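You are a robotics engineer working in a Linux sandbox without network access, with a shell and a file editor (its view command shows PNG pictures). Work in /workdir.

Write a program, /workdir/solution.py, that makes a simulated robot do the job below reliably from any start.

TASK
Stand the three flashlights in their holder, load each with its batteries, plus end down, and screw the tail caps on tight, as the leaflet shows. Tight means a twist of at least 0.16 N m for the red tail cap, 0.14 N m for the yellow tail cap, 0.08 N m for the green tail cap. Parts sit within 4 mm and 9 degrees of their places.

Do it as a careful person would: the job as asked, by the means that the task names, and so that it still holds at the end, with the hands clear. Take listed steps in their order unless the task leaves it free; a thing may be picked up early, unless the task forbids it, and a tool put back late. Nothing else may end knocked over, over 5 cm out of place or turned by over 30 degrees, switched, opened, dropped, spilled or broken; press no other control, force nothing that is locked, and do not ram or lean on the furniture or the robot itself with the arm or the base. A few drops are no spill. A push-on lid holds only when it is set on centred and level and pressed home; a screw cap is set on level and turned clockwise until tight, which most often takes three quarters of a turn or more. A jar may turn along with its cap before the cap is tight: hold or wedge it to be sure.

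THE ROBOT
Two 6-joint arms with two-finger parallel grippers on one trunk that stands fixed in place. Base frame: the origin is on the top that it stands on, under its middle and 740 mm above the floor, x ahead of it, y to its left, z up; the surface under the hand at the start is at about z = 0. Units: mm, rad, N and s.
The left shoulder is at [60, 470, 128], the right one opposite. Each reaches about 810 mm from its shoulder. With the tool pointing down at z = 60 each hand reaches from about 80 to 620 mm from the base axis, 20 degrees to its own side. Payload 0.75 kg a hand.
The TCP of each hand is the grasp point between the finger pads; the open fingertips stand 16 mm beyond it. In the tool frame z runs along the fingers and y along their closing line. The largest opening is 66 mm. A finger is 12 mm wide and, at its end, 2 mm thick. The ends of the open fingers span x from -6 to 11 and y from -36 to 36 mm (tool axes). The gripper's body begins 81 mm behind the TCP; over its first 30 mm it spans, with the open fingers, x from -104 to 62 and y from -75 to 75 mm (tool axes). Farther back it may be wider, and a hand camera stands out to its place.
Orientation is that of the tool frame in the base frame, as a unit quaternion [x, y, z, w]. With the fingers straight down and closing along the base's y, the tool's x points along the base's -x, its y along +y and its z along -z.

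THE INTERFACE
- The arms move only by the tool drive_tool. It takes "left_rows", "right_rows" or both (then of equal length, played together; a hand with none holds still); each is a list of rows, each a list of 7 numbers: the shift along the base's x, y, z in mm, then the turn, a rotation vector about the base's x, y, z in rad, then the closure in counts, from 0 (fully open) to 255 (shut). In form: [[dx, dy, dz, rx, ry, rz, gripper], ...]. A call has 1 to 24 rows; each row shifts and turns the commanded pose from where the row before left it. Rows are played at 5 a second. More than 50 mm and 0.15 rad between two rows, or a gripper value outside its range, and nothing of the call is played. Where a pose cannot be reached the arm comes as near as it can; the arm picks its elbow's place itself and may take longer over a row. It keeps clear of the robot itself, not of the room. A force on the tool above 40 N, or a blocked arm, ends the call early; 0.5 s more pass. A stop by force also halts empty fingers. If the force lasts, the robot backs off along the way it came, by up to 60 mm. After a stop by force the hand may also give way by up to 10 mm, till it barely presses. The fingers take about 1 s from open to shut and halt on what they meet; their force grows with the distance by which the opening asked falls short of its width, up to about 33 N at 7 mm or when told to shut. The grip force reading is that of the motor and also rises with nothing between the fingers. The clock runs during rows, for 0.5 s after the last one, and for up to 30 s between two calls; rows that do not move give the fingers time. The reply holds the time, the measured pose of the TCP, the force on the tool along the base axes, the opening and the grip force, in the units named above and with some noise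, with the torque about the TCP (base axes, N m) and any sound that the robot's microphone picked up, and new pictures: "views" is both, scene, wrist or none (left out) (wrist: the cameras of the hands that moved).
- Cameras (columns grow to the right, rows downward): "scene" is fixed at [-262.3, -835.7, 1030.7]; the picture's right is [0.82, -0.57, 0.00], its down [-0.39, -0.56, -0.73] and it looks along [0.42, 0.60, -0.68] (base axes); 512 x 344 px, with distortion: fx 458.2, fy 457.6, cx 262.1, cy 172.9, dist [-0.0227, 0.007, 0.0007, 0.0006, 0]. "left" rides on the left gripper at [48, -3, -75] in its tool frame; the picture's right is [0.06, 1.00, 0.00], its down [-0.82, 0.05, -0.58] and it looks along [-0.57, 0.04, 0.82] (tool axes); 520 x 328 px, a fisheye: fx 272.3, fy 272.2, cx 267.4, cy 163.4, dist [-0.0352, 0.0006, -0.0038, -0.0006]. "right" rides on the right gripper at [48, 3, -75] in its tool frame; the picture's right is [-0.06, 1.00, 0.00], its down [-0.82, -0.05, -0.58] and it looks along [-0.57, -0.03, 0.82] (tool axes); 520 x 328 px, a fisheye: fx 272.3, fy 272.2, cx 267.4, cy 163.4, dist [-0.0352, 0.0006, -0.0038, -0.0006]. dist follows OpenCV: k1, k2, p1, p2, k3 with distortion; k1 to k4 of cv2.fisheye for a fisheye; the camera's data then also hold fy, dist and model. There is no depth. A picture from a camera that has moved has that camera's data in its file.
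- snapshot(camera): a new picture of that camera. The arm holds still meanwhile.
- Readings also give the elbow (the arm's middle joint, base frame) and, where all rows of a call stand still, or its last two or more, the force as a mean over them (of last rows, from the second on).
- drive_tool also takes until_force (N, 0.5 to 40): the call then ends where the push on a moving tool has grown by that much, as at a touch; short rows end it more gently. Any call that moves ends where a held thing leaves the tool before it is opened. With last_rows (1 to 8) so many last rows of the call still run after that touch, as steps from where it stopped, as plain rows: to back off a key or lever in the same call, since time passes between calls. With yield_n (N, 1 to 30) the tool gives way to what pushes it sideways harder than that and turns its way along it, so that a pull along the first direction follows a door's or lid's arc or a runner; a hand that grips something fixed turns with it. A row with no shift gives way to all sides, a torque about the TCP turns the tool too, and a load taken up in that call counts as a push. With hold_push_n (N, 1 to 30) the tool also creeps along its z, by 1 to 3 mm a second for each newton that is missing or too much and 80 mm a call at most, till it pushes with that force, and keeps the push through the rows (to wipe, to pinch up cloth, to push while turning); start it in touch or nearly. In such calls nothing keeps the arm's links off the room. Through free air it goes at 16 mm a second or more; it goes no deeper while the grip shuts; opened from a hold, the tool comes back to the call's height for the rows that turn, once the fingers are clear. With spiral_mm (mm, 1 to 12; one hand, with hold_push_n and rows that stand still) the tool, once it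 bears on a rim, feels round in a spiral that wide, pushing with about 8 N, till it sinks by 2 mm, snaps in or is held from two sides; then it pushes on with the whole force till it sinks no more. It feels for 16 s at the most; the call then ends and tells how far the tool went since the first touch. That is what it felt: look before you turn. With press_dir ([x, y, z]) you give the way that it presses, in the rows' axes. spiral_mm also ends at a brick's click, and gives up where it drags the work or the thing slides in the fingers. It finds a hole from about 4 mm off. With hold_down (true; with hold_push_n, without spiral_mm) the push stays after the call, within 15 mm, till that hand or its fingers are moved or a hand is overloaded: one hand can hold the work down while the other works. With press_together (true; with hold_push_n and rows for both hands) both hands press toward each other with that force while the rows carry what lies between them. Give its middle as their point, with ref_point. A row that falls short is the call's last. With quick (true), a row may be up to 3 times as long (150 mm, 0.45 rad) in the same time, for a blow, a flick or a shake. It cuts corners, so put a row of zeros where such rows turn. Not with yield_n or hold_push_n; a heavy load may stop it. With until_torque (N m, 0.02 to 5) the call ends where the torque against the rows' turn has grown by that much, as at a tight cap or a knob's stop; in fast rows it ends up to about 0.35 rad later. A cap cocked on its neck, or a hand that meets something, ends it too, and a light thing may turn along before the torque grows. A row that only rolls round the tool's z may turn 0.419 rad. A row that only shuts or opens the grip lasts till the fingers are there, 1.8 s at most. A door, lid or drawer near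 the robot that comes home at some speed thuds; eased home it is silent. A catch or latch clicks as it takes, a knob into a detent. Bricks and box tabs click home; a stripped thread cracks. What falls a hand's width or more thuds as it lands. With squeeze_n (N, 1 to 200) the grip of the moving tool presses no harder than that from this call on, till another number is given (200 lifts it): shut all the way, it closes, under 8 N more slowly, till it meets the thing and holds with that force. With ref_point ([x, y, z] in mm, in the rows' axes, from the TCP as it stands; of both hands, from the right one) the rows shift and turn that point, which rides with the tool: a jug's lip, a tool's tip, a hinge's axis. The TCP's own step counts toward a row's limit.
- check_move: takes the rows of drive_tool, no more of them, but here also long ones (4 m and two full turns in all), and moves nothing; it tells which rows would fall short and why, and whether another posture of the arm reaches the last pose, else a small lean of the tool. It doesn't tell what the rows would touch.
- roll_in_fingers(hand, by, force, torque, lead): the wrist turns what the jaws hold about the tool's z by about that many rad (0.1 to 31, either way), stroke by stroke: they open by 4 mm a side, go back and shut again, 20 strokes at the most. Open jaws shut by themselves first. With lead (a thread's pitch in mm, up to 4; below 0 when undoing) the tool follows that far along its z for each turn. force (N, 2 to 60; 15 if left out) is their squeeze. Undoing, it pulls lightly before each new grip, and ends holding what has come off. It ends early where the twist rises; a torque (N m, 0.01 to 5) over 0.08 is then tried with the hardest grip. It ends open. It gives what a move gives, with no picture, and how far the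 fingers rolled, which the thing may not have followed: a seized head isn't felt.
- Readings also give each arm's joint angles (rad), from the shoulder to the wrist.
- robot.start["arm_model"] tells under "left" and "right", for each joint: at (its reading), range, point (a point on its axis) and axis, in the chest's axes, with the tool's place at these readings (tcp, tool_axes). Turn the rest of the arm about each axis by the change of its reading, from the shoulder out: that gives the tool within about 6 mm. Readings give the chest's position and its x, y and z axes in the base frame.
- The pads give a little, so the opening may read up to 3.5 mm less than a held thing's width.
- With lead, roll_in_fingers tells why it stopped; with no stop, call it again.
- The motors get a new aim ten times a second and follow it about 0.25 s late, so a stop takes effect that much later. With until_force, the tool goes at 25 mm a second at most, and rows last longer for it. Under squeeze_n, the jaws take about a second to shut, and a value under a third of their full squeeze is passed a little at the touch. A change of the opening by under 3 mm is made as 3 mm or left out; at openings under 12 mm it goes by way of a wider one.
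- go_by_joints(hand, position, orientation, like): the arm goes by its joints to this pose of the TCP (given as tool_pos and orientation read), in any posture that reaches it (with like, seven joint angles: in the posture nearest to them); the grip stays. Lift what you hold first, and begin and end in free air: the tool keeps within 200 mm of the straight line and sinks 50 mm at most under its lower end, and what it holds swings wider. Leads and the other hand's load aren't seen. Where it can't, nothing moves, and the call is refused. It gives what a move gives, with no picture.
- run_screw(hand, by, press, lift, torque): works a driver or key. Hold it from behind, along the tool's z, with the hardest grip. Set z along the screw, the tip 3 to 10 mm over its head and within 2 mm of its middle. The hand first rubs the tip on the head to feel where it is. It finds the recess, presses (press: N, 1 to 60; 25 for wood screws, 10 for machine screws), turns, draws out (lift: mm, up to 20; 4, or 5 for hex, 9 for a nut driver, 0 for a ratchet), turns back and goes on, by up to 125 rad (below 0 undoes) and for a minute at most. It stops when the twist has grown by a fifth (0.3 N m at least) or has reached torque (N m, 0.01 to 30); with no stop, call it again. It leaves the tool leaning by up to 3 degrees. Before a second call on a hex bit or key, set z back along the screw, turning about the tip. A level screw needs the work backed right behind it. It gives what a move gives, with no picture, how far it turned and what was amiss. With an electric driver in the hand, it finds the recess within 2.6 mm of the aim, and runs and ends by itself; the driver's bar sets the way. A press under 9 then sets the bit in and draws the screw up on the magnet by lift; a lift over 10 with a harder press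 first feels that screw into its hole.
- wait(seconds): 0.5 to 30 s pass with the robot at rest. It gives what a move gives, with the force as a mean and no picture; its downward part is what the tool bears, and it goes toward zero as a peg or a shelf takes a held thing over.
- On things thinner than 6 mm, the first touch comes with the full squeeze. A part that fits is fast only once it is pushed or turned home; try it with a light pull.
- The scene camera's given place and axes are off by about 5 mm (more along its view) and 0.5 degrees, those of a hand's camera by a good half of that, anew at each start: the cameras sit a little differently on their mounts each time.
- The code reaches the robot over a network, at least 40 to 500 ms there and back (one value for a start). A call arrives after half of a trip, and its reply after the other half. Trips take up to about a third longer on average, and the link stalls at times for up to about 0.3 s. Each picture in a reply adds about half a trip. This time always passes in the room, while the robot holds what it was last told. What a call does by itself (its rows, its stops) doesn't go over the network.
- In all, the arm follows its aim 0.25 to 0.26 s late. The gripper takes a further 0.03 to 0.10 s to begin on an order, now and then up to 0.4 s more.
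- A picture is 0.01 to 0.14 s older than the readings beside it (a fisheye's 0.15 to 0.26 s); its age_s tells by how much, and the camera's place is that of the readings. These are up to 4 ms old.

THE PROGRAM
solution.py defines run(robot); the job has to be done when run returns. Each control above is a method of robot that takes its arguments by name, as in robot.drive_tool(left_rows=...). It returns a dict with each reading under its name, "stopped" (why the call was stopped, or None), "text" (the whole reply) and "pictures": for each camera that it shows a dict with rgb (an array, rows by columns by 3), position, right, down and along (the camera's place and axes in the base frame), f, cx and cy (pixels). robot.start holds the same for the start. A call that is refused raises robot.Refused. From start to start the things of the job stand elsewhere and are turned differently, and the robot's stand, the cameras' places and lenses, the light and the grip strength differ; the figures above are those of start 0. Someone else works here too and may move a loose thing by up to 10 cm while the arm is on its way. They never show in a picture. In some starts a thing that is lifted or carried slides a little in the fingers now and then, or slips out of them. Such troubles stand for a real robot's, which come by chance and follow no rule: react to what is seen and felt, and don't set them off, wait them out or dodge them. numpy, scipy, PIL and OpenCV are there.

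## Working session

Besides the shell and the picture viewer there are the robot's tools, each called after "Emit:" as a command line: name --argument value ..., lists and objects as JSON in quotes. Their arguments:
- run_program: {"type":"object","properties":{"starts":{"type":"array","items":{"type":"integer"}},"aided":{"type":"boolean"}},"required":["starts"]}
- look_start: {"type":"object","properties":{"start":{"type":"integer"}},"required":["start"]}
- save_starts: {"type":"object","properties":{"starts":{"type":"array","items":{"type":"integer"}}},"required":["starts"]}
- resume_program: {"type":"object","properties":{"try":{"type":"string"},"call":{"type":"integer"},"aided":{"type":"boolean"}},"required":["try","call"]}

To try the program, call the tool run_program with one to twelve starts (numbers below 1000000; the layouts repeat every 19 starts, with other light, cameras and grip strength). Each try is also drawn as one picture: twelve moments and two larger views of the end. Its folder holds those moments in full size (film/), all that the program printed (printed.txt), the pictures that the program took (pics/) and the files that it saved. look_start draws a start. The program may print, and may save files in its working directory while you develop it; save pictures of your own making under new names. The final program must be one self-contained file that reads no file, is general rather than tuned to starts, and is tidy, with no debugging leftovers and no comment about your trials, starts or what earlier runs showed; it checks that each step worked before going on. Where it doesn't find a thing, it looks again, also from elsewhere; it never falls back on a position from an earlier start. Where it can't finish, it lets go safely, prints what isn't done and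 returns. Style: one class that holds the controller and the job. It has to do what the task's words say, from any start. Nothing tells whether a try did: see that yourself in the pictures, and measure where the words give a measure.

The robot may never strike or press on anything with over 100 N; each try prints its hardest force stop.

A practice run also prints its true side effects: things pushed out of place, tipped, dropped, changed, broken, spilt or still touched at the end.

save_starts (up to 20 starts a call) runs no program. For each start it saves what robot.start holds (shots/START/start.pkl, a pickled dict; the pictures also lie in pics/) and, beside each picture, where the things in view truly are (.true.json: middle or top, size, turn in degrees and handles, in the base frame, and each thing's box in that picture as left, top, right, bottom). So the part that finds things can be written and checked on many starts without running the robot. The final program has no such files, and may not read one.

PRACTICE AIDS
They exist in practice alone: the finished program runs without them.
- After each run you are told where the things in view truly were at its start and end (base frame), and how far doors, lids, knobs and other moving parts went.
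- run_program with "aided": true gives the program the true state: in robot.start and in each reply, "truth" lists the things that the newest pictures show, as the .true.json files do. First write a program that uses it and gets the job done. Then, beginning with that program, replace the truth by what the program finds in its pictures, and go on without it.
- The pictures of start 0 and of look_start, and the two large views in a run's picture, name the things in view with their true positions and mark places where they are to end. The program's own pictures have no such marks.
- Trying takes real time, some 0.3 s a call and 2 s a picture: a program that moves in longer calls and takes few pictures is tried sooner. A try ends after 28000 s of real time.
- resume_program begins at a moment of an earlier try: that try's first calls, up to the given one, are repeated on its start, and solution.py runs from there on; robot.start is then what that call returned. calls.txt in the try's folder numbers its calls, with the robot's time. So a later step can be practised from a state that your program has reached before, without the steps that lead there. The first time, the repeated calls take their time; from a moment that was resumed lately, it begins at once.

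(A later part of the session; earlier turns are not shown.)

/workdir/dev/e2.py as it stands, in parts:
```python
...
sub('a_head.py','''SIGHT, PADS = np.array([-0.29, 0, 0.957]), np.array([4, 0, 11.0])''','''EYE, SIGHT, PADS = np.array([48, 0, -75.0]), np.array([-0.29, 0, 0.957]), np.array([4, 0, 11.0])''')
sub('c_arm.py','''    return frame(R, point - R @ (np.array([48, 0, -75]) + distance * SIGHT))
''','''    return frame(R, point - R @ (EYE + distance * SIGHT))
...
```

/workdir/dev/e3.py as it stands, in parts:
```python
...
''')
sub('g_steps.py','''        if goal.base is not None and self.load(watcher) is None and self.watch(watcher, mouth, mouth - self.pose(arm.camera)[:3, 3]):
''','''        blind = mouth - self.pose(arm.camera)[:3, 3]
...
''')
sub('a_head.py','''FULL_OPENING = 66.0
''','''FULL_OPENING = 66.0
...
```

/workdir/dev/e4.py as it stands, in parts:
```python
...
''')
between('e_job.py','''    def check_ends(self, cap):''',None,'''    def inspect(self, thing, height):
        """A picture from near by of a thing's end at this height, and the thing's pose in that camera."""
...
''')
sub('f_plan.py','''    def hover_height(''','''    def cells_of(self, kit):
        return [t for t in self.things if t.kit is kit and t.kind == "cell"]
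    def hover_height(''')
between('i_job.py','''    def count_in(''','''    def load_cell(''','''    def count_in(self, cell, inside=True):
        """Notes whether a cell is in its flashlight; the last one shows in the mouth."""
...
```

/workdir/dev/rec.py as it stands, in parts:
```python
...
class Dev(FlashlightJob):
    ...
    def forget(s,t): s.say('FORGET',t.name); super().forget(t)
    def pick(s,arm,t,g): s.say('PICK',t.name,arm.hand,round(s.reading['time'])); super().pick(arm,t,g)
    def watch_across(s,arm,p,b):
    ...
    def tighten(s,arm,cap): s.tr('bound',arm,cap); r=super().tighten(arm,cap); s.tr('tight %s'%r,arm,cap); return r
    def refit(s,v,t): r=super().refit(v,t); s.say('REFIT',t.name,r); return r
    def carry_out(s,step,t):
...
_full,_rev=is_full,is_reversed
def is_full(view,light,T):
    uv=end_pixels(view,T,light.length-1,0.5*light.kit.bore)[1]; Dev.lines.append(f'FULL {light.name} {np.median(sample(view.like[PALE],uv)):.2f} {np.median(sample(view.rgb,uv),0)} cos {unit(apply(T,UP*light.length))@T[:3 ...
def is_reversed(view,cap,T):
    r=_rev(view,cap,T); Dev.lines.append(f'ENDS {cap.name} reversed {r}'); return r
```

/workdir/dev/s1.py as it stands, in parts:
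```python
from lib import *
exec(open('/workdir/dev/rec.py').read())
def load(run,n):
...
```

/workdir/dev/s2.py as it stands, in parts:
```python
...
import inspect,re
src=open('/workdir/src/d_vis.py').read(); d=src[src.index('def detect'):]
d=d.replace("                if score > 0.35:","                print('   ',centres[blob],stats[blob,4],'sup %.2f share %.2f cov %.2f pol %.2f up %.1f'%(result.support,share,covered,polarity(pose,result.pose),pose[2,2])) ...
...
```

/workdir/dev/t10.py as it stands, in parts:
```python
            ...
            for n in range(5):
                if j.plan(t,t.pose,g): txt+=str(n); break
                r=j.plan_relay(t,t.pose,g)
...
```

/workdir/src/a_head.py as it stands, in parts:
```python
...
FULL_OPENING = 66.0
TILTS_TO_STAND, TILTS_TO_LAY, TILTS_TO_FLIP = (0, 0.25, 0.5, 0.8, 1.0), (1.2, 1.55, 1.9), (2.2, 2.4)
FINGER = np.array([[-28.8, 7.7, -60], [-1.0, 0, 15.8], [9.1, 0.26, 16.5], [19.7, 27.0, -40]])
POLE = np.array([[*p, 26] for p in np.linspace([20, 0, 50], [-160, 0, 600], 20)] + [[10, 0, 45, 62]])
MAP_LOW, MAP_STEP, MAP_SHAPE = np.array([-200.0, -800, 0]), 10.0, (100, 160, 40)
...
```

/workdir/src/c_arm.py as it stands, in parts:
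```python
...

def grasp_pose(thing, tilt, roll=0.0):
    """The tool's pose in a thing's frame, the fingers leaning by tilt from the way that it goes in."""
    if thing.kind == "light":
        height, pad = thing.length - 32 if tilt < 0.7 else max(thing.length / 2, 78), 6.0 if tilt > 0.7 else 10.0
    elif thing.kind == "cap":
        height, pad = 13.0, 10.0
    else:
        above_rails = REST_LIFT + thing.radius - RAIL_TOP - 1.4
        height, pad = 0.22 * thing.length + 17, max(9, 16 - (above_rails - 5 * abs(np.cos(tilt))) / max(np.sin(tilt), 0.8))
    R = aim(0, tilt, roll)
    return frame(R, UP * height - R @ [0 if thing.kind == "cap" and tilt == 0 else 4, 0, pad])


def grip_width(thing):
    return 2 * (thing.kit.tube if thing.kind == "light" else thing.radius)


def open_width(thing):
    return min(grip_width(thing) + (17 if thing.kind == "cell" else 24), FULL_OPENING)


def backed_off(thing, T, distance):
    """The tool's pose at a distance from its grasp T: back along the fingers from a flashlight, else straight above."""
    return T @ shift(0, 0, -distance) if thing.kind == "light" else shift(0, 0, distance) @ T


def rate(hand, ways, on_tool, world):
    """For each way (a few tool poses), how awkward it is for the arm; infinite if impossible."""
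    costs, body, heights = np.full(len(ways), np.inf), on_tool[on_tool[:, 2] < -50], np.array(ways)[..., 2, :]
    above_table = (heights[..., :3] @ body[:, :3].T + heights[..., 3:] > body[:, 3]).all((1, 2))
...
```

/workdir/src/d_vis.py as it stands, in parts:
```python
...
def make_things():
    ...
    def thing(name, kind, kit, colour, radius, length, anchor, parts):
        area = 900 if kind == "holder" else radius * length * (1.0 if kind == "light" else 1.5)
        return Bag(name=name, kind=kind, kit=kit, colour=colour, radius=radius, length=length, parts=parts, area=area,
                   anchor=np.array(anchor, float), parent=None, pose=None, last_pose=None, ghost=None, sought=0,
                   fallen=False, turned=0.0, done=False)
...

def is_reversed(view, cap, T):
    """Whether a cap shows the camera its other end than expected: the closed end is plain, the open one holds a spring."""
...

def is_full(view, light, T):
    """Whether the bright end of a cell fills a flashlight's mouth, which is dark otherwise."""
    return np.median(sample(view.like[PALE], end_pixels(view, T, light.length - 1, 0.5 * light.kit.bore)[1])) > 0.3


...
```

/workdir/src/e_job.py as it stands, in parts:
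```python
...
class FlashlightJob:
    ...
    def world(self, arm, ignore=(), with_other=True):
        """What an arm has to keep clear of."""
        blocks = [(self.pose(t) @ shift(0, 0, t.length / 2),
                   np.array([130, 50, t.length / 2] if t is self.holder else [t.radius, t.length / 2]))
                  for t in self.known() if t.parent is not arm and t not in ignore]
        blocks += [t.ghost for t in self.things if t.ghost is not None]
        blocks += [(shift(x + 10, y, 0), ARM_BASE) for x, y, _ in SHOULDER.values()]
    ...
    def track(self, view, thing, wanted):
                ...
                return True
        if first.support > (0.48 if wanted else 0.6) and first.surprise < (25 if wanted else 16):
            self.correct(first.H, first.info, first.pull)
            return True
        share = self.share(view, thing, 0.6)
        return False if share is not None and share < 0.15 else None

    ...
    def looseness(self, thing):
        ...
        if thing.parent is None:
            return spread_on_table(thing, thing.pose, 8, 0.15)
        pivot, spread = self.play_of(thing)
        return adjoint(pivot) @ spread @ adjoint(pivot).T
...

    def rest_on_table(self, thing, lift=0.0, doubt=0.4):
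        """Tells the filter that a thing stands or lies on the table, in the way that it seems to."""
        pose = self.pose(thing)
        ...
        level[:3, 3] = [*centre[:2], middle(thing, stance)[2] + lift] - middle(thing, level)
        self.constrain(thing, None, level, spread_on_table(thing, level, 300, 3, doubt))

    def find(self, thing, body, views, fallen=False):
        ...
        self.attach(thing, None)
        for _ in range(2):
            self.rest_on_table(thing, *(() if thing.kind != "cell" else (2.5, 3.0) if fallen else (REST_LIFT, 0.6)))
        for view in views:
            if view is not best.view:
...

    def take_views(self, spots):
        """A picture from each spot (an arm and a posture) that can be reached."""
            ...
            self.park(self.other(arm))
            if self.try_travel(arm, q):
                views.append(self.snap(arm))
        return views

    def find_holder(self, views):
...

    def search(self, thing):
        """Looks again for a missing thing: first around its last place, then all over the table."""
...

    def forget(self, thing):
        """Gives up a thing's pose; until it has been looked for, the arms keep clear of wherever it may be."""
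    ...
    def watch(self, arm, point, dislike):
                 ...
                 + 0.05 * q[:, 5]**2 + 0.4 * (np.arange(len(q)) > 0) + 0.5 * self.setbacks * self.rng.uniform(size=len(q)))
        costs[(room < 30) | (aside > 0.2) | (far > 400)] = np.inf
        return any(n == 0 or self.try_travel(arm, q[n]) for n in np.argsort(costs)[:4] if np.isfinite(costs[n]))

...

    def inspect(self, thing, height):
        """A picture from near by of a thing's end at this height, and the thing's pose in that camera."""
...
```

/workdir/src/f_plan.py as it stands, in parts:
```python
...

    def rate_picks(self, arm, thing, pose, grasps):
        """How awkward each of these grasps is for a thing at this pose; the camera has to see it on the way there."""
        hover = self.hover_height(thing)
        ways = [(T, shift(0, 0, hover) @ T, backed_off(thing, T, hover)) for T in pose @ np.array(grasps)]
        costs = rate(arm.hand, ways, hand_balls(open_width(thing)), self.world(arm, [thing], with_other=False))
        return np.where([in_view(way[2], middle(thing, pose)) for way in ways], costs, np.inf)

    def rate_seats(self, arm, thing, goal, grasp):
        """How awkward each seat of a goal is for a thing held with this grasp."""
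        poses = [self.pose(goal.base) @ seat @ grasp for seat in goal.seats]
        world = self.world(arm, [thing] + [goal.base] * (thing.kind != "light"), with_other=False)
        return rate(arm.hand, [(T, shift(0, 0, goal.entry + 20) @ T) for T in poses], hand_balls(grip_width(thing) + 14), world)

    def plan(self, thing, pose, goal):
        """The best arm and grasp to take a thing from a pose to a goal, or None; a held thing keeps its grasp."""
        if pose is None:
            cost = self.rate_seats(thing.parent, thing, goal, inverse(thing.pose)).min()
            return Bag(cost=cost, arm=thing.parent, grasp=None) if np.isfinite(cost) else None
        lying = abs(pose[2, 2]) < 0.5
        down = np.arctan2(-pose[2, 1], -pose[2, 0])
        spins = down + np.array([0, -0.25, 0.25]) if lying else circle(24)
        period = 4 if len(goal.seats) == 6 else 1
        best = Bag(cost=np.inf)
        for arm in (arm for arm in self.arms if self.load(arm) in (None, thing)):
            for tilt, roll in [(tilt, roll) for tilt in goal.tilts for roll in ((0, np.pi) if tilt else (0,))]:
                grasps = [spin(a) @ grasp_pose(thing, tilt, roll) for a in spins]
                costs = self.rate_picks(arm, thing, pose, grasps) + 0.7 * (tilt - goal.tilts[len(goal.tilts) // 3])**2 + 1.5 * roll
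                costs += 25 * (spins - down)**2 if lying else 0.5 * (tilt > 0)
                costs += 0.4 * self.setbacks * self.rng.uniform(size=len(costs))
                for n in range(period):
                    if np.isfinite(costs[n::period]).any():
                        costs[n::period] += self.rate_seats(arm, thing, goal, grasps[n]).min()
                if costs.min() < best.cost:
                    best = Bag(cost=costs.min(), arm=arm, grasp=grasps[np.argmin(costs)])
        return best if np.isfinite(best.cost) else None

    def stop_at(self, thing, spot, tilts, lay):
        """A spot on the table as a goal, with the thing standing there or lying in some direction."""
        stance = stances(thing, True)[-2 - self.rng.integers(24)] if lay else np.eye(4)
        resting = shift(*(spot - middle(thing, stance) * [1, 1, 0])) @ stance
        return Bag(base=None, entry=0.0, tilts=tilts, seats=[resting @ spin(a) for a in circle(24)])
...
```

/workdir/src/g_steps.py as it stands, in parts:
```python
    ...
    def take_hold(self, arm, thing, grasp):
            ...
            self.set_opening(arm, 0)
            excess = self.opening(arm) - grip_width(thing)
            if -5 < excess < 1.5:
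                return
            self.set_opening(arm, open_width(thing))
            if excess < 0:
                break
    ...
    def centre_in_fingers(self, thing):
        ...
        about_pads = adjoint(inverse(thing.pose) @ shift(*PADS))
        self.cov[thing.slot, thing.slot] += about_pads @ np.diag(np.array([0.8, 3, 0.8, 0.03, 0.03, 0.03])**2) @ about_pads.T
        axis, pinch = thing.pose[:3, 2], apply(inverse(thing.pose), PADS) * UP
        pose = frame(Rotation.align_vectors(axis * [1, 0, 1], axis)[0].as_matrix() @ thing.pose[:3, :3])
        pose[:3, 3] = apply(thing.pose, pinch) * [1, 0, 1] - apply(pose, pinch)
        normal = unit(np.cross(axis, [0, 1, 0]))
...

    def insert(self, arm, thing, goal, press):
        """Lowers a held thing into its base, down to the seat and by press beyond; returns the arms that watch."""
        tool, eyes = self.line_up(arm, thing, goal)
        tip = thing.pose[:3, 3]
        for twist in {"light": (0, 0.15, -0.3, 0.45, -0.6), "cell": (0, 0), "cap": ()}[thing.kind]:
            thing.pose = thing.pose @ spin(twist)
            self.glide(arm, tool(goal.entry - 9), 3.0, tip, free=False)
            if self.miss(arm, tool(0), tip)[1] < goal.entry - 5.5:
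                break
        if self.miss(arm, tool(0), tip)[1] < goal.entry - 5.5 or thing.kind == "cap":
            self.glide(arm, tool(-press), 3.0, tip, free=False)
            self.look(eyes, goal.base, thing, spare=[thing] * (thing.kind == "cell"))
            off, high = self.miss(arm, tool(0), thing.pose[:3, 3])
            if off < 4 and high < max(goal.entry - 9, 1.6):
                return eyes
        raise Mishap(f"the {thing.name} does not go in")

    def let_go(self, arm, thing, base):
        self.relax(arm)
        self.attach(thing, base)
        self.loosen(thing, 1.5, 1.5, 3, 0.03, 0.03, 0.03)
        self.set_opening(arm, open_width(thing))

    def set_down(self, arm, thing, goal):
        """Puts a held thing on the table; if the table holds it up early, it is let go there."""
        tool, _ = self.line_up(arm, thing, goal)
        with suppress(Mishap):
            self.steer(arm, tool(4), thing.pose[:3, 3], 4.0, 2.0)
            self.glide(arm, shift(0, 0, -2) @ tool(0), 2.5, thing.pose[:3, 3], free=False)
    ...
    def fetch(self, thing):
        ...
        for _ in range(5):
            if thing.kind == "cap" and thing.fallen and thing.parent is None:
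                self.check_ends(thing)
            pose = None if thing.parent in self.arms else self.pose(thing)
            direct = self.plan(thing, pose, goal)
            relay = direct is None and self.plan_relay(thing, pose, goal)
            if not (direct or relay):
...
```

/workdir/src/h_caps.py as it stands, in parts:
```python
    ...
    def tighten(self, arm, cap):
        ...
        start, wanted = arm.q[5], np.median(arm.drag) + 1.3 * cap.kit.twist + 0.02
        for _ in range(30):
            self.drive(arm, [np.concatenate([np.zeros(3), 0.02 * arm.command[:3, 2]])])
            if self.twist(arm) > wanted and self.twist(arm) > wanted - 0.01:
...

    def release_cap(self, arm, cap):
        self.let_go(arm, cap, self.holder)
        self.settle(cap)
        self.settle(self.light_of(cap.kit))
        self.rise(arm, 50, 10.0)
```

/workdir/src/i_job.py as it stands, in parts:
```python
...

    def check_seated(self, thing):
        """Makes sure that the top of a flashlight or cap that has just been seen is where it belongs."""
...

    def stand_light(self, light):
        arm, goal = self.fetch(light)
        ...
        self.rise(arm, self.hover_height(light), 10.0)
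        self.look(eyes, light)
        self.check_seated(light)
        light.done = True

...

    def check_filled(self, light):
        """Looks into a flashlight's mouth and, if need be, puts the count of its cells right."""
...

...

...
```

```bash
cd /workdir; cp -r src /tmp/src_028; cat dev/ed.py; cd dev; cat > /tmp/e.py <<'E'
import sys; sys.path.insert(0,'/workdir/dev')
from ed import *
sub('a_head.py','''TILTS_TO_STAND, TILTS_TO_LAY, TILTS_TO_FLIP = (0, 0.25, 0.5, 0.8, 1.0), (1.2, 1.55, 1.9), (2.2, 2.4)
''','''TILTS_TO_STAND, TILTS_TO_LAY, TILTS_TO_FLIP = (0, 0.25, 0.5, 0.8, 1.0), (1.2, 1.55, 1.9), (2.2, 2.4)
TILTS_TO_FREE = (0.6, 0.8, 1.0, 2.1, 2.3, 2.5)
''')
between('c_arm.py','def grasp_pose','def backed_off','''def grasp_pose(thing, tilt, roll=0.0):
    """The tool's pose in a thing's frame, the fingers leaning by tilt from the way that it goes in."""
    R = aim(0, tilt, roll)
    if thing.kind == "light":
        height, pad = thing.length - 32 if tilt < 0.7 else max(thing.length / 2, 78), 6.0 if tilt > 0.7 else 10.0
    elif thing.kind == "cap":
        height, pad = 13.0, 10.0
    else:
        above_rails = REST_LIFT + thing.radius - RAIL_TOP - 1.4
        height, pad = 0.22 * thing.length + 17, max(9, 16 - (above_rails - 5 * abs(np.cos(tilt))) / max(np.sin(tilt), 0.8))
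    if is_endwise(R):
        height = thing.length / 2
    return frame(R, UP * height - R @ [0 if thing.kind == "cap" and tilt == 0 else 4, 0, pad])


def is_endwise(grasp):
    """Whether the fingers close on a thing's two ends rather than on its round side."""
    return abs(grasp[2, 1]) > 0.7


def grip_width(thing, grasp=np.eye(4)):
    return thing.length if is_endwise(grasp) else 2 * (thing.kit.tube if thing.kind == "light" else thing.radius)


def open_width(thing, grasp=np.eye(4)):
    return min(grip_width(thing, grasp) + (17 if thing.kind == "cell" else 24), FULL_OPENING)


''')
between('f_plan.py','    def rate_picks','    def stop_at','''    def rate_picks(self, arm, thing, pose, grasps):
        """How awkward each of these grasps is for a thing at this pose; the camera has to see it on the way there."""
        hover = self.hover_height(thing)
        ways = [(T, shift(0, 0, hover) @ T, backed_off(thing, T, hover)) for T in pose @ np.array(grasps)]
        costs = rate(arm.hand, ways, hand_balls(open_width(thing, grasps[0])), self.world(arm, [thing], with_other=False))
        return np.where([in_view(way[2], middle(thing, pose)) for way in ways], costs, np.inf)

    def rate_seats(self, arm, thing, goal, grasp):
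        """How awkward each seat of a goal is for a thing held with this grasp."""
        poses = [self.pose(goal.base) @ seat @ grasp for seat in goal.seats]
        world = self.world(arm, [thing] + [goal.base] * (thing.kind != "light"), with_other=False)
        return rate(arm.hand, [(T, shift(0, 0, goal.entry + 20) @ T) for T in poses], hand_balls(grip_width(thing, grasp) + 14), world)

    def pick_choices(self, thing, pose, tilts):
        """The ways to take a thing at this pose, each an arm with some grasps and their costs; a held thing keeps its grasp."""
        if pose is None:
            grasp = inverse(thing.pose)
            fits = tilts is TILTS_TO_FREE or not is_endwise(grasp) and -grasp[2, 2] > np.cos(max(tilts) + 0.35)
            return [(thing.parent, [grasp], np.zeros(1))] if fits else []
        lying, down, choices = abs(pose[2, 2]) < 0.5, np.arctan2(-pose[2, 1], -pose[2, 0]), []
        grips = [(tilt, roll, np.linspace(-0.25, 0.25, 3)) for tilt in tilts for roll in ((0, np.pi) if tilt else (0,))]
        if lying and tilts is TILTS_TO_FREE and thing.length < FULL_OPENING:
            grips += [(np.pi / 2, roll, np.linspace(-0.9, 0.9, 9)) for roll in (np.pi / 2, -np.pi / 2)]
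        for arm, (tilt, roll, leans) in product([arm for arm in self.arms if self.load(arm) in (None, thing)], grips):
            grasps = [spin(a) @ grasp_pose(thing, tilt, roll) for a in (down + leans if lying else circle(24))]
            costs = self.rate_picks(arm, thing, pose, grasps) + 0.7 * (tilt - tilts[len(tilts) // 3])**2 + 1.5 * abs(roll)
            costs += 1.6 * (leans / leans[-1])**2 if lying else 0.5 * (tilt > 0)
            if np.isfinite(costs).any():
                choices.append((arm, grasps, costs + 0.4 * self.setbacks * self.rng.uniform(size=len(costs))))
        return choices

    def plan(self, thing, choices, goal):
        """The best of these choices to take a thing to a goal, as an arm and a grasp, or None."""
        period, best = 4 if len(goal.seats) == 6 else 1, Bag(cost=np.inf)
        for arm, grasps, costs in choices:
            for n in range(period):
                if np.isfinite(costs[n::period]).any():
                    k = n + period * np.argmin(costs[n::period])
                    cost = costs[k] + self.rate_seats(arm, thing, goal, grasps[k]).min()
                    best = Bag(cost=cost, arm=arm, grasp=grasps[k]) if cost < best.cost else best
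        return best if np.isfinite(best.cost) else None

''')
between('f_plan.py','    def stop_at',None,'''    def stop_at(self, thing, spot, lay):
        """A spot on the table as a goal, with the thing standing there or lying in some direction."""
        stance = stances(thing, True)[-2 - self.rng.integers(24)] if lay else np.eye(4)
        resting = shift(*(spot - middle(thing, stance) * [1, 1, 0])) @ stance
        return Bag(base=None, entry=0.0, tilts=TILTS_TO_STAND, seats=[resting @ spin(a) for a in circle(24)])

    def plan_relay(self, thing, pose, goal=None):
        """A free spot on the table, as a goal, from which an arm can go on to the goal; with the plan to get there.

        A cell is laid down there. Anything else is stood up or, if it rests too badly for that, laid down to be stood up next.
        """
        spots = map_points()[::3, ::3][ndimage.binary_erosion(self.bare, np.ones((7, 7)))[::3, ::3]]
        world = Bag(**{**vars(self.world(self.arms[0], [thing], False)), "floor": -99.0})
        reach = np.array([np.linalg.norm((spots - SHOULDER[hand])[:, :2], axis=1) for hand in HANDS])
        upright, best = self.pose(thing)[2, 2], Bag(cost=np.inf)
        ways = [TILTS_TO_FLIP] if upright < -0.5 else [TILTS_TO_STAND] * (thing.kind != "cell") + [TILTS_TO_LAY]
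        for tilts in ways + [TILTS_TO_FREE]:
            lay, choices = tilts is not TILTS_TO_STAND, self.pick_choices(thing, pose, tilts)
            room = gaps(spots + 12 * UP, world) - (max(thing.length / 2, thing.radius) if lay else thing.radius)
            order = np.argsort(reach.max(0) - 2 * np.minimum(room, 60))
            for count, n in enumerate(order[room[order] > 18][:150]):
                if count >= 24 and np.isfinite(best.cost):
                    break
                stop = self.stop_at(thing, spots[n], lay)
                onward = self.stop_at(thing, spots[n], False) if lay and thing.kind != "cell" else goal
                first, second = self.plan(thing, choices, stop), Bag(cost=0.0)
                if first and goal is not None:
                    second = self.plan(thing, self.pick_choices(thing, stop.seats[0], onward.tilts), onward)
                if first and second and first.cost + second.cost + ramp(room[n], 50, 15) < best.cost:
                    best = Bag(cost=first.cost + second.cost + ramp(room[n], 50, 15), plan=first, goal=stop)
            if np.isfinite(best.cost):
                return best
        return None
''')
E
python /tmp/e.py; cat /tmp/hf1.log | tail -5;  cat /tmp/mouth_*.txt | awk '$4<0 && $5<-0.6{m=$7; if($8<m)m=$8; if($9<m)m=$9; printf "%s%d ", substr($3,1,1),m}'
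```

```text
def sub(path, old, new):
    path='/workdir/src/'+path; s=open(path).read(); assert s.count(old)==1,(path,s.count(old),old); open(path,'w').write(s.replace(old,new))
def between(path, a, b, new):
    path='/workdir/src/'+path; s=open(path).read(); i=s.index(a); j=len(s) if b is None else s.index(b,i+1); open(path,'w').write(s[:i]+new+s[j:])
679 the AA cell 2 is nowhere to be seen
775 the AA cell 2 is nowhere to be seen
All three flashlights are loaded and their caps are tight.
626 the AA cell 2 does not go in
All three flashlights are loaded and their caps are tight.
r4 y4 g157 y2 g3 g18 r4 g1 g5 g21 g2 
```

```bash
cd /workdir/dev; cat > /tmp/e.py <<'E'
import sys; sys.path.insert(0,'/workdir/dev')
from ed import *
sub('g_steps.py','''        hover = self.hover_height(thing)
        self.set_opening(arm, open_width(thing))
''','''        hover = self.hover_height(thing)
        self.set_opening(arm, open_width(thing, grasp))
''')
sub('g_steps.py','''            excess = self.opening(arm) - grip_width(thing)
            if -5 < excess < 1.5:
                return
            self.set_opening(arm, open_width(thing))
''','''            excess = self.opening(arm) - grip_width(thing, grasp)
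            if -5 - 2 * is_endwise(grasp) < excess < 1.5:
                return
            self.set_opening(arm, open_width(thing, grasp))
''')
sub('g_steps.py','''about_pads.T
        axis, pinch =''','''about_pads.T
        if is_endwise(inverse(thing.pose)):
            return
        axis, pinch =''')
between('g_steps.py','    def insert','    def set_down','''    def insert(self, arm, thing, goal, press):
        """Lowers a held thing into its base, down to the seat and by press beyond; returns the arms that watch."""
        tool, eyes = self.line_up(arm, thing, goal)
        tip = thing.pose[:3, 3]
        for twist, depth in FIRST_TRIES[thing.kind]:
            thing.pose = thing.pose @ spin(twist)
            self.glide(arm, tool(goal.entry - depth), 3.0, tip, free=False)
            if self.miss(arm, tool(0), tip)[1] < goal.entry - 5.5:
                break
        if self.miss(arm, tool(0), tip)[1] < goal.entry - 5.5 or thing.kind == "cap":
            self.glide(arm, tool(-press), 3.0, tip, free=False)
            if thing.kind == "cell":
                self.follow(self.snap(arm), [thing])
            else:
                self.look(eyes, goal.base, thing)
            off, high = self.miss(arm, tool(0), thing.pose[:3, 3])
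            if off < 4 and high < max(goal.entry - 9, 1.6):
                return eyes
        raise Mishap(f"the {thing.name} does not go in")

    def let_go(self, arm, thing, base):
        width = open_width(thing, self.relative(arm, thing)[0])
        self.relax(arm)
        self.attach(thing, base)
        self.loosen(thing, 1.5, 1.5, 3, 0.03, 0.03, 0.03)
        self.set_opening(arm, width)

''')
sub('a_head.py','''FINGER = ''','''FIRST_TRIES = {"light": [(twist, 9) for twist in (0, 0.15, -0.3, 0.45, -0.6)], "cell": [(0, 9), (0, 11), (0, 13)], "cap": []}
FINGER = ''')
sub('g_steps.py','''            if thing.kind == "cap" and thing.fallen and thing.parent is None:
                self.check_ends(thing)
            pose = None if thing.parent in self.arms else self.pose(thing)
            direct = self.plan(thing, pose, goal)
''','''            if thing.fallen and thing.parent is None:
                self.examine(thing)
            pose = None if thing.parent in self.arms else self.pose(thing)
            direct = self.plan(thing, self.pick_choices(thing, pose, goal.tilts), goal)
''')
sub('e_job.py','''        blocks = [(self.pose(t) @ shift(0, 0, t.length / 2),
                   np.array([130, 50, t.length / 2] if t is self.holder else [t.radius, t.length / 2]))
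                  for t in self.known() if t.parent is not arm and t not in ignore]
''','''        blocks = [(self.pose(t) @ shift(*centre), np.array(half))
                  for t in self.known() if t.parent is not arm and t not in ignore for centre, half in t.blocks]
''')
sub('d_vis.py','''        return Bag(name=name, kind=kind, kit=kit, colour=colour, radius=radius, length=length, parts=parts, area=area,
                   anchor''','''        blocks = [((0, 0, length / 2), (radius, length / 2))] if kind != "holder" else [
            ((0, 0, PLATE_TOP / 2), (130, 50, PLATE_TOP / 2)),
            *(((k.socket, SOCKET_Y, SOCKET_TOP / 2), (1.16 * k.flat + 6, SOCKET_TOP / 2)) for k in KITS)]
        return Bag(name=name, kind=kind, kit=kit, colour=colour, radius=radius, length=length, parts=parts, area=area, blocks=blocks,
                   anchor''')
sub('d_vis.py','''    """Whether the bright end of a cell fills a flashlight's mouth, which is dark otherwise."""
    return np.median(sample(view.like[PALE], end_pixels(view, T, light.length - 1, 0.5 * light.kit.bore)[1])) > 0.3
''','''    """Whether the grey end of a cell fills a flashlight's mouth, which is dark otherwise."""
    return np.median(sample(view.rgb, end_pixels(view, T, light.length - 1, 0.5 * light.kit.bore)[1]).min(1)) > 45
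''')
sub('e_job.py','''        if first.support > (0.48 if wanted else 0.6) and first.surprise < (25 if wanted else 16):
            self.correct(first.H, first.info, first.pull)
            return True
        share = self.share(view, thing, 0.6)
''','''        needed = 0.6 if not wanted else 0.36 if first.surprise < 16 and (self.share(view, thing) or 0) > 0.75 else 0.48
        if first.support > needed and first.surprise < (25 if wanted else 16):
            self.correct(first.H, first.info, first.pull)
            return True
        share = self.share(view, thing, 0.6)
''')
sub('e_job.py','''            return spread_on_table(thing, thing.pose, 8, 0.15)
''','''            return spread_on_table(thing, thing.pose, 8, 0.15, *((3, 0.05) if thing.fallen else ()))
''')
sub('e_job.py','''    def rest_on_table(self, thing, lift=0.0, doubt=0.4):
        """Tells the filter that a thing stands or lies on the table, in the way that it seems to."""''','''    def rest_on_table(self, thing, lift=0.0, *doubts):
        """Tells the filter that a thing stands or lies on the table, or this much higher, in the way that it seems to."""''')
sub('e_job.py','spread_on_table(thing, level, 300, 3, doubt)','spread_on_table(thing, level, 300, 3, *doubts)')
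sub('e_job.py','''        for _ in range(2):
            self.rest_on_table(thing, *(() if thing.kind != "cell" else (2.5, 3.0) if fallen else (REST_LIFT, 0.6)))
''','''        for _ in range(2):
            self.rest_on_table(thing, *(() if thing.kind != "cell" else (2.5, 4.5, 0.07) if fallen else (REST_LIFT, 0.6)))
''')
sub('e_job.py','''            if self.try_travel(arm, q):
                views.append(self.snap(arm))
''','''            if self.try_travel(arm, q):
                self.clear_sight(arm)
                views.append(self.snap(arm))
''')
sub('e_job.py','''    def take_views(self, spots):''','''    def clear_sight(self, arm):
        """Opens an empty hand wide, since the fingers hide much of its camera's picture."""
        if self.load(arm) is None:
            self.set_opening(arm, FULL_OPENING)

    def take_views(self, spots):''')
between('e_job.py','    def search','    def forget','''    def far_views(self, last, scatter):
        """Growing lists of pictures from high over the table, those that show the point last first."""
        def remoteness(spot):
            camera = forward(spot[0].hand, spot[1]) @ spot[0].camera.pose
            ray = last - camera[:3, 3]
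            return np.linalg.norm(ray) / 600 - unit(ray) @ unit(camera[:3, 2] + 0.2 * -camera[:3, 1]) + bool(self.load(spot[0]))

        spots = [(arm, np.clip(q * MIRROR[arm.hand] + self.rng.normal(size=6) * scatter, Q_LOW, Q_HIGH)) for arm in self.arms for q in SURVEY]
        order, views = np.argsort([remoteness(spot) for spot in spots]), []
        for some in (order[:4], order[4:]):
            views += self.take_views([spots[n] for n in sorted(some)])
            yield views

    def near_views(self, last):
        """Single pictures from near by, spot by spot over the table, outward from the point last."""
        points = np.array(list(product(range(60, 500, 130), range(-400, 500, 133), [70]))) + self.rng.uniform(-40, 40, 3) * [1, 1, 0]
        for point in sorted([last + 70 * UP, *points], key=lambda p: np.linalg.norm(p - last)):
            view = self.look_near(point, lambda ray: 8 * ray[:, 2] + self.rng.uniform(size=len(ray)))
            if view:
                yield [view]

    def search(self, thing):
        """Looks again for a missing thing: from afar and then, if it is small, from near by."""
        last = np.array([300, 0, 0]) if thing.last_pose is None else thing.last_pose[:3, 3] * [1, 1, 0]
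        for arm in self.arms:
            if self.room(arm) < 15:
                self.rise(arm, 290 - self.pose(arm)[2, 3])
        for source in [self.far_views(last, 0.04 + 0.05 * thing.sought)] + [self.near_views(last)] * (thing.kind in ("cell", "cap")):
            for views in source:
                self.find_missing(views)
                if self.is_known(thing):
                    return
        thing.ghost, thing.sought = None, thing.sought + 1
        raise Mishap(f"the {thing.name} is nowhere to be seen")

''')
sub('e_job.py','''        costs[(room < 30) | (aside > 0.2) | (far > 400)] = np.inf
''','''        costs += (self.setbacks > 0) * 2 * (ray @ ray[0] > 0.95)
        costs[(room < 30) | (aside > 0.2) | (far > 400)] = np.inf
''')
between('e_job.py','    def inspect',None,'''    def look_near(self, point, dislike, *wanted):
        """A picture of a point from near by, taken by an idle arm; None if neither gets there."""
        for arm in sorted(self.arms, key=lambda arm: np.linalg.norm(SHOULDER[arm.hand] - point)):
            if self.load(arm) is None and (self.watch(arm, point, dislike) or self.park(self.other(arm)) and self.watch(arm, point, dislike)):
                self.clear_sight(arm)
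                return self.look([arm], *wanted)[0]
        return None

    def look_at_end(self, thing, height):
        """A slanting picture from near by of a thing's end at this height, and the thing's pose in that camera."""
        def dislike(ray):
            return np.where(np.abs(ray @ axis) > 0.5, 25 * (np.abs(ray @ axis) - 0.7)**2, np.inf)

        axis = self.pose(thing)[:3, 2]
        view = self.look_near(apply(self.pose(thing), UP * height), dislike, thing)
        if view is None:
            raise Mishap(f"the end of the {thing.name} can't be looked at")
        return view, self.relative(thing, view.arm.camera)[0]

    def examine(self, thing):
        """Has a close look at a fallen thing; of a cap it tells which end is the open one, since the outline doesn't."""
        if thing.kind == "cell":
            axis = self.pose(thing)[:3, 2]
            self.look_near(middle(thing, thing.pose), lambda ray: 6 * (ray @ axis)**2 * (abs(axis[2]) < 0.5) + 3 * ray[:, 2], thing)
        elif thing.kind == "cap" and is_reversed(thing, *self.look_at_end(thing, thing.length / 2)):
            pose = thing.pose @ frame(turn(0, np.pi), UP * thing.length)
            self.assume(thing, None, pose, spread_on_table(thing, pose, 3, 0.05, 2, 0.01))
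''')
sub('d_vis.py','def is_reversed(view, cap, T):','def is_reversed(cap, view, T):')
sub('d_vis.py','def is_full(view, light, T):','def is_full(light, view, T):')
between('i_job.py','    def check_seated','    def stand_light','''    def is_seated(self, thing):
        """Whether the top of a flashlight or cap that has just been seen is where it belongs."""
        top = UP * thing.length
        return np.linalg.norm(apply(thing.pose, top) - apply(self.seat_of(thing), top)) < 5.5

    def check_seated(self, thing, eyes):
        self.look(eyes, thing)
        if not self.is_seated(thing):
            raise Mishap(f"the {thing.name} does not stand upright")

''')
sub('i_job.py','''        self.look(eyes, light)
        self.check_seated(light)
''','''        self.check_seated(light, eyes)
''')
sub('i_job.py','''        self.look([arm], cap)
        self.check_seated(cap)
''','''        self.check_seated(cap, [arm])
''')
between('i_job.py','    def check_filled','    def load_cell','''    def check_filled(self, light):
        """Looks into a flashlight's mouth, from several sides if it seems dark, and puts the count of its cells right."""
        cells = self.cells_of(light.kit)
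        for self.setbacks in range(3):
            if is_full(light, *self.look_at_end(light, light.length)):
                for cell in cells:
                    self.count_in(cell)
                return
        if all(cell.done for cell in cells):
            self.count_in(cells[-1], False)
            cells[-1].fallen = True
        raise Mishap(f"a cell is missing in the {light.name}")

''')
between('h_caps.py','    def release_cap',None,'''    def release_cap(self, arm, cap):
        """Lets go of a cap and lifts the hand. The cap may cling to a finger, so the open hand first rolls till it stands free."""
        self.let_go(arm, cap, self.holder)
        for _ in range(4):
            self.roll(arm, arm.q[5] + (0.2 if self.roll_range(arm, cap)[1] > arm.q[5] + 0.15 else -0.2), 0.06)
            self.settle(cap)
            if cap in self.follow(self.snap(arm), [cap]) and self.is_seated(cap):
                break
        self.settle(cap)
        self.settle(self.light_of(cap.kit))
        self.rise(arm, 50, 10.0)
''')
sub('h_caps.py','''        for _ in range(30):
            self.drive(arm, [np.concatenate([np.zeros(3), 0.02 * arm.command[:3, 2]])])''','''        for _ in range(45):
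            self.drive(arm, [np.concatenate([np.zeros(3), 0.013 * arm.command[:3, 2]])])''')
E
python /tmp/e.py; cd ..; python - <<'E'
import re
s=open('/workdir/dev/rec.py').read()
s=s.replace('def is_full(view,light,T):','def is_full(light,view,T):').replace('_full(view,light,T)','_full(light,view,T)').replace('def is_reversed(view,cap,T):','def is_reversed(cap,view,T):').replace('_rev(view,cap,T)','_rev(cap,view,T)')
s=s.replace("def pick(s,arm,t,g): s.say('PICK',t.name,arm.hand,round(s.reading['time']));","def pick(s,arm,t,g): s.say('PICK',t.name,arm.hand,round(s.reading['time']),'tilt %.2f'%np.arccos(-g[2,2]),'END'*int(is_endwise(g)),middle(t,s.pose(t)));")
s=s.replace("    def refit(s,v,t):","    def find_missing(s,views):\n        B=[t for t in s.things if t.pose is None and not t.done]; super().find_missing(views)\n        if s.n: s.say('SEARCH',len(views),[(t.name,None if t.pose is None else (middle(t,t.pose),t.pose[:3,2])) for t in B])\n    def refit(s,v,t):")
open('/workdir/dev/rec.py','w').write(s)
s=open('/workdir/dev/t7.py').read()
s=s.replace('j.plan(t,t.pose,g)','j.plan(t,j.pick_choices(t,t.pose,g.tilts),g)'); open('/workdir/dev/t7.py','w').write(s)
s=open('/workdir/dev/t10.py').read()
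s=s.replace('j.plan(t,t.pose,g)','j.plan(t,j.pick_choices(t,t.pose,g.tilts),g)'); open('/workdir/dev/t10.py','w').write(s)
E
OMP_NUM_THREADS=1 python dev/t7.py 2 3 4 5 6 7 8 9
```

```text
2 gl:[l 0.5]r0.0 rl:[r 0.5]l0.1 yl:[l 0.6]r0.7 D:l2.5 D:l4.9 C:r2.5 C:r3.3 C:r5.2 AA:l2.0 AA:l1.0 gc:r0.9 rc:l1.6 yc:r1.5 11
3 gl:l2.2 rl:r0.3 yl:[l 0.6]r0.2 D:l2.4 D:l2.6 C:r2.2 C:r3.5 C:r1.4 AA:l2.1 AA:l1.0 gc:l1.5 rc:r2.2 yc:r1.3 4
4 gl:[l 0.5]r0.1 rl:[r 0.6]l0.1 yl:l0.5 D:l2.5 D:l2.7 C:r2.2 C:r3.4 C:r1.4 AA:l2.0 AA:l1.1 gc:r1.0 rc:l1.4 yc:r1.7 8
5 gl:[l 0.5]r0.0 rl:[r 0.6]l0.1 yl:r3.2 D:l2.6 D:l3.5 C:r2.3 C:r3.3 C:r1.4 AA:l1.8 AA:l0.9 gc:r1.0 rc:r5.5 yc:r1.5 8
6 gl:[l 1.1]r0.1 rl:r0.1 yl:r0.3 D:l2.5 D:l2.9 C:r3.4 C:r3.4 C:r1.4 AA:l3.2 AA:l2.0 gc:r2.4 rc:l2.0 yc:r1.0 4
7 gl:l0.1 rl:r0.4 yl:l0.8 D:l2.5 D:l2.6 C:r2.6 C:r3.3 C:r1.4 AA:l1.8 AA:l1.0 gc:r1.6 rc:r2.0 yc:l1.5 1
8 gl:[l 0.5]r0.0 rl:r0.1 yl:[l 0.6]r0.1 D:l2.4 D:l2.6 C:r2.3 C:r3.4 C:r1.4 AA:l1.7 AA:l0.9 gc:r0.9 rc:[l 0.9]r1.5 yc:r4.0 15
9 gl:l0.1 rl:[l 0.6]r0.1 yl:l0.6 D:l2.4 D:l2.7 C:r2.3 C:r3.3 C:r1.4 AA:l1.9 AA:l1.0 gc:r1.0 rc:l2.0 yc:r2.8 5
```

```bash
cd /workdir; cat > dev/t11.py <<'E'
from t7 import *
for s in map(int,sys.argv[1:]):
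    rng=np.random.default_rng(s); out=[]; t0=time.time()
    j=scene(s)
    for t in j.things:
        if t.kind=='light': g=j.goal_of(t); t.parent,t.pose=g.base,g.seats[0]
    for case in range(8):
        t=rng.choice([t for t in j.known() if t.kind==('cell' if case<6 else 'cap')]); keep=t.pose; t.fallen=True
        w=j.world(j.arms[0],[t],False); w.floor=-99
        def room(T):
            P=apply(T,np.array([[t.radius*np.cos(a),t.radius*np.sin(a),z] for a in circle(16) for z in np.linspace(0,t.length,6)])); return gaps(P,w).min()
        while True:
            H=j.holder.pose; mode=case%3
            if mode<2:
                side=rng.integers(4); n=H[:3,:3]@[[1,0,0],[-1,0,0],[0,1,0],[0,-1,0]][side]; e=np.cross(UP,n)
                p=H[:3,3]+n*((130 if side<2 else 50)+t.radius+25)+e*rng.uniform(-1,1)*(50 if side<2 else 130); a=np.arctan2(e[1],e[0])+np.pi*rng.integers(2)+rng.normal()*0.1; d=-n
            else:
                p=np.array([rng.uniform(120,450),rng.uniform(-380,380),0]); a=rng.uniform(0,6.3); d=np.array([-np.sin(a),np.cos(a),0])
            T=spin(a)@frame(turn(1,np.pi/2),UP*t.radius); T=shift(*(p*[1,1,0]-middle(t,T)*[1,1,0]))@T
            if room(T)<1: continue
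            for k in range(200):
                if room(shift(*d)@T)<0.3: break
                T=shift(*d)@T
            else: continue
            break
        t.pose=T; txt=f"{t.name[0]}{t.kind[:2]}{'HHR'[mode]}"; g=j.goal_of(t); p0=middle(t,T)
        for n in range(5):
            if j.plan(t,j.pick_choices(t,t.pose,g.tilts),g): txt+=str(n); break
            r=j.plan_relay(t,t.pose,g)
            if r is None:
                txt+=f'NONE{n}@{p0[0]:.0f},{p0[1]:.0f}'+(f'h{apply(inverse(H),p0)[:2].round()}' if mode<2 else ''); break
            txt+='[E]' if is_endwise(r.plan.grasp) else '[%.1f]'%np.arccos(-r.plan.grasp[2,2])
            t.pose=r.goal.seats[0]; t.fallen=abs(t.pose[2,2])<0.5; g=j.goal_of(t)
        else: txt+='LOOP'
        out.append(txt); t.pose=keep; t.fallen=False
    print(s,' '.join(out),round(time.time()-t0),flush=True)
E
pkill -f rp.py; pkill -f rp.py; (OMP_NUM_THREADS=1 timeout 500 python dev/t11.py 0 1 2 3 4 5 > /tmp/a.txt 2>&1 &) ; sleep 1; pkill -f rp.py; sleep 1; pkill -f rp.py; OMP_NUM_THREADS=1 timeout 500 python dev/t11.py 6 7 8 9 10 11; sleep 20; cat /tmp/a.txt
```

```text
6 CceH[E]1 CceH[E]1 CceR[E]1 DceH0 DceH[1.9]1 DceR0 rcaH[1.0]1 rcaH[0.8]1 19
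7 AceHNONE0@190,-125h[-103.   60.] AceH[E]1 CceR[E]1 AceH[E]1 CceHNONE0@172,-38h[-14.  64.] AceR[E]1 gcaH[E][0.8]2 rcaH[E][0.8]2 22
8 AceH0 CceH[E]1 CceR[E]1 CceH[E]1 CceHNONE0@416,-80h[-147.   11.] CceRNONE0@310,-201 gcaH[1.9][0.8]2 ycaH[E][0.8]2 26
9 CceH[E]1 CceH[E]1 AceR[E]1 AceHNONE0@269,34h[-52. -62.] AceHNONE0@345,-23h[-141.  -28.] AceRNONE0@244,415 ycaH[E][0.8]2 ycaH[1.9][0.8]2 21
10 AceHNONE0@144,-115h[-76. -58.] AceHNONE0@125,-117h[-95. -60.] CceR[E]1 AceH[E]1 AceHNONE0@318,-3h[94. 60.] AceR[1.9]1 rcaH[0.8]1 rcaHNONE0@371,-47h[148.  18.] 14
11 DceH[1.9]1 AceHNONE0@391,125h[-117.   62.] AceR[E]1 CceH[E]1 AceHNONE0@265,109h[-77. -59.] CceRNONE0@296,363 gcaH[E][0.8]2 rcaH[E][0.8]2 27
0 AceHNONE0@370,-133h[60. 58.] DceH[E]1 AceRNONE0@101,363 AceHNONE0@246,5h[-84. -59.] DceH[E]1 CceR[E]1 rcaH[E][1.0]2 gcaH[E][1.0]2 30
1 CceH[E]1 DceH[1.9]1 DceR0 CceH[E]1 AceH[E]1 CceR[1.9]1 rcaH[E][0.8]2 gcaH[E][1.0]2 30
2 AceHNONE0@328,116h[-144.   20.] AceHNONE0@250,29h[-59. -59.] CceR0 CceHNONE0@371,64h[-91.  63.] CceHNONE0@377,-43h[16. 67.] AceRNONE0@509,-44 ycaH[0.8]1 gcaHNONE0@375,-3h[-24.  65.] 9
3 AceHNONE0@167,-21h[139. -26.] AceHNONE0@161,-40h[143.  -7.] DceR[E]1 DceH[E]1 DceH[1.9]1 DceR[E]1 rcaH[1.6][0.8]2 rcaHNONE0@453,-62h[-150.  -21.] 22
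4 AceHNONE0@239,20h[  3. -59.] AceHNONE0@274,175h[-139.   12.] CceR[1.9]1 DceH0 CceH[E]1 CceR0 rcaH[E][0.8]2 gcaH[1.6][0.8]2 21
5 CceH[E]1 CceH[E]1 DceR0 CceHNONE0@364,21h[-46.  64.] AceHNONE0@359,-84h[59. 59.] AceRNONE0@397,445 gcaH[1.9][0.8]2 ycaH[1.6][0.8]2 24
```

```bash
cd /workdir; ls; ls src dev; wc -l src/*.py; cat dev/build.py
```

```text
dev
pics
runs
shots
solution.py
src
start0
v
dev:
arm.py
base.py
bench.py
build.py
c1.py
c2.py
cal.pkl
calls.py
caps.py
cases_015_start2.pkl
cases_015_start7.pkl
cases_015_start9.pkl
cover.py
dv.py
e1.py
e2.py
e3.py
e4.py
e5.py
e6.py
e7.py
ed.py
f1.py
f2.py
f3.py
f4.py
fake.py
grab.py
h1.py
h2.py
h3.py
h4.py
h5.py
head.py
hf.py
hs.py
j1.py
j2.py
lay.py
lib.py
m1.py
m2.py
m3.py
m4.py
m5.py
m6.py
m7.py
m8.py
ov.py
plot.py
rec.py
rp.py
rq.py
rr.py
s1.py
s2.py
sheet.py
sl.py
surveys.pkl
sv.py
t1.py
t10.py
t11.py
t2.py
t3.py
t4.py
t5.py
t6.py
t7.py
t8.py
t9.py
v1.py
v2.py
v3.py
v4.py
vis.py
wb1.py
wb2.py
wb3.py
x1.py
x2.py
x3.py
x4.py
x5.py
x6.py
x7.py
x8.py
x9.py

src:
a_head.py
b_geom.py
c_arm.py
d_vis.py
e_job.py
f_plan.py
g_steps.py
h_caps.py
i_job.py
j_run.py
    70 src/a_head.py
    62 src/b_geom.py
   245 src/c_arm.py
   456 src/d_vis.py
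   613 src/e_job.py
    98 src/f_plan.py
   192 src/g_steps.py
   115 src/h_caps.py
   180 src/i_job.py
     4 src/j_run.py
  2035 total
import sys,os
src=''.join(open('/workdir/src/'+f).read() for f in sorted(os.listdir('/workdir/src')) if f.endswith('.py'))
for f in sys.argv[1:]: src+='\n\n'+open('/workdir/dev/'+f).read()
open('/workdir/solution.py','w').write(src)
```

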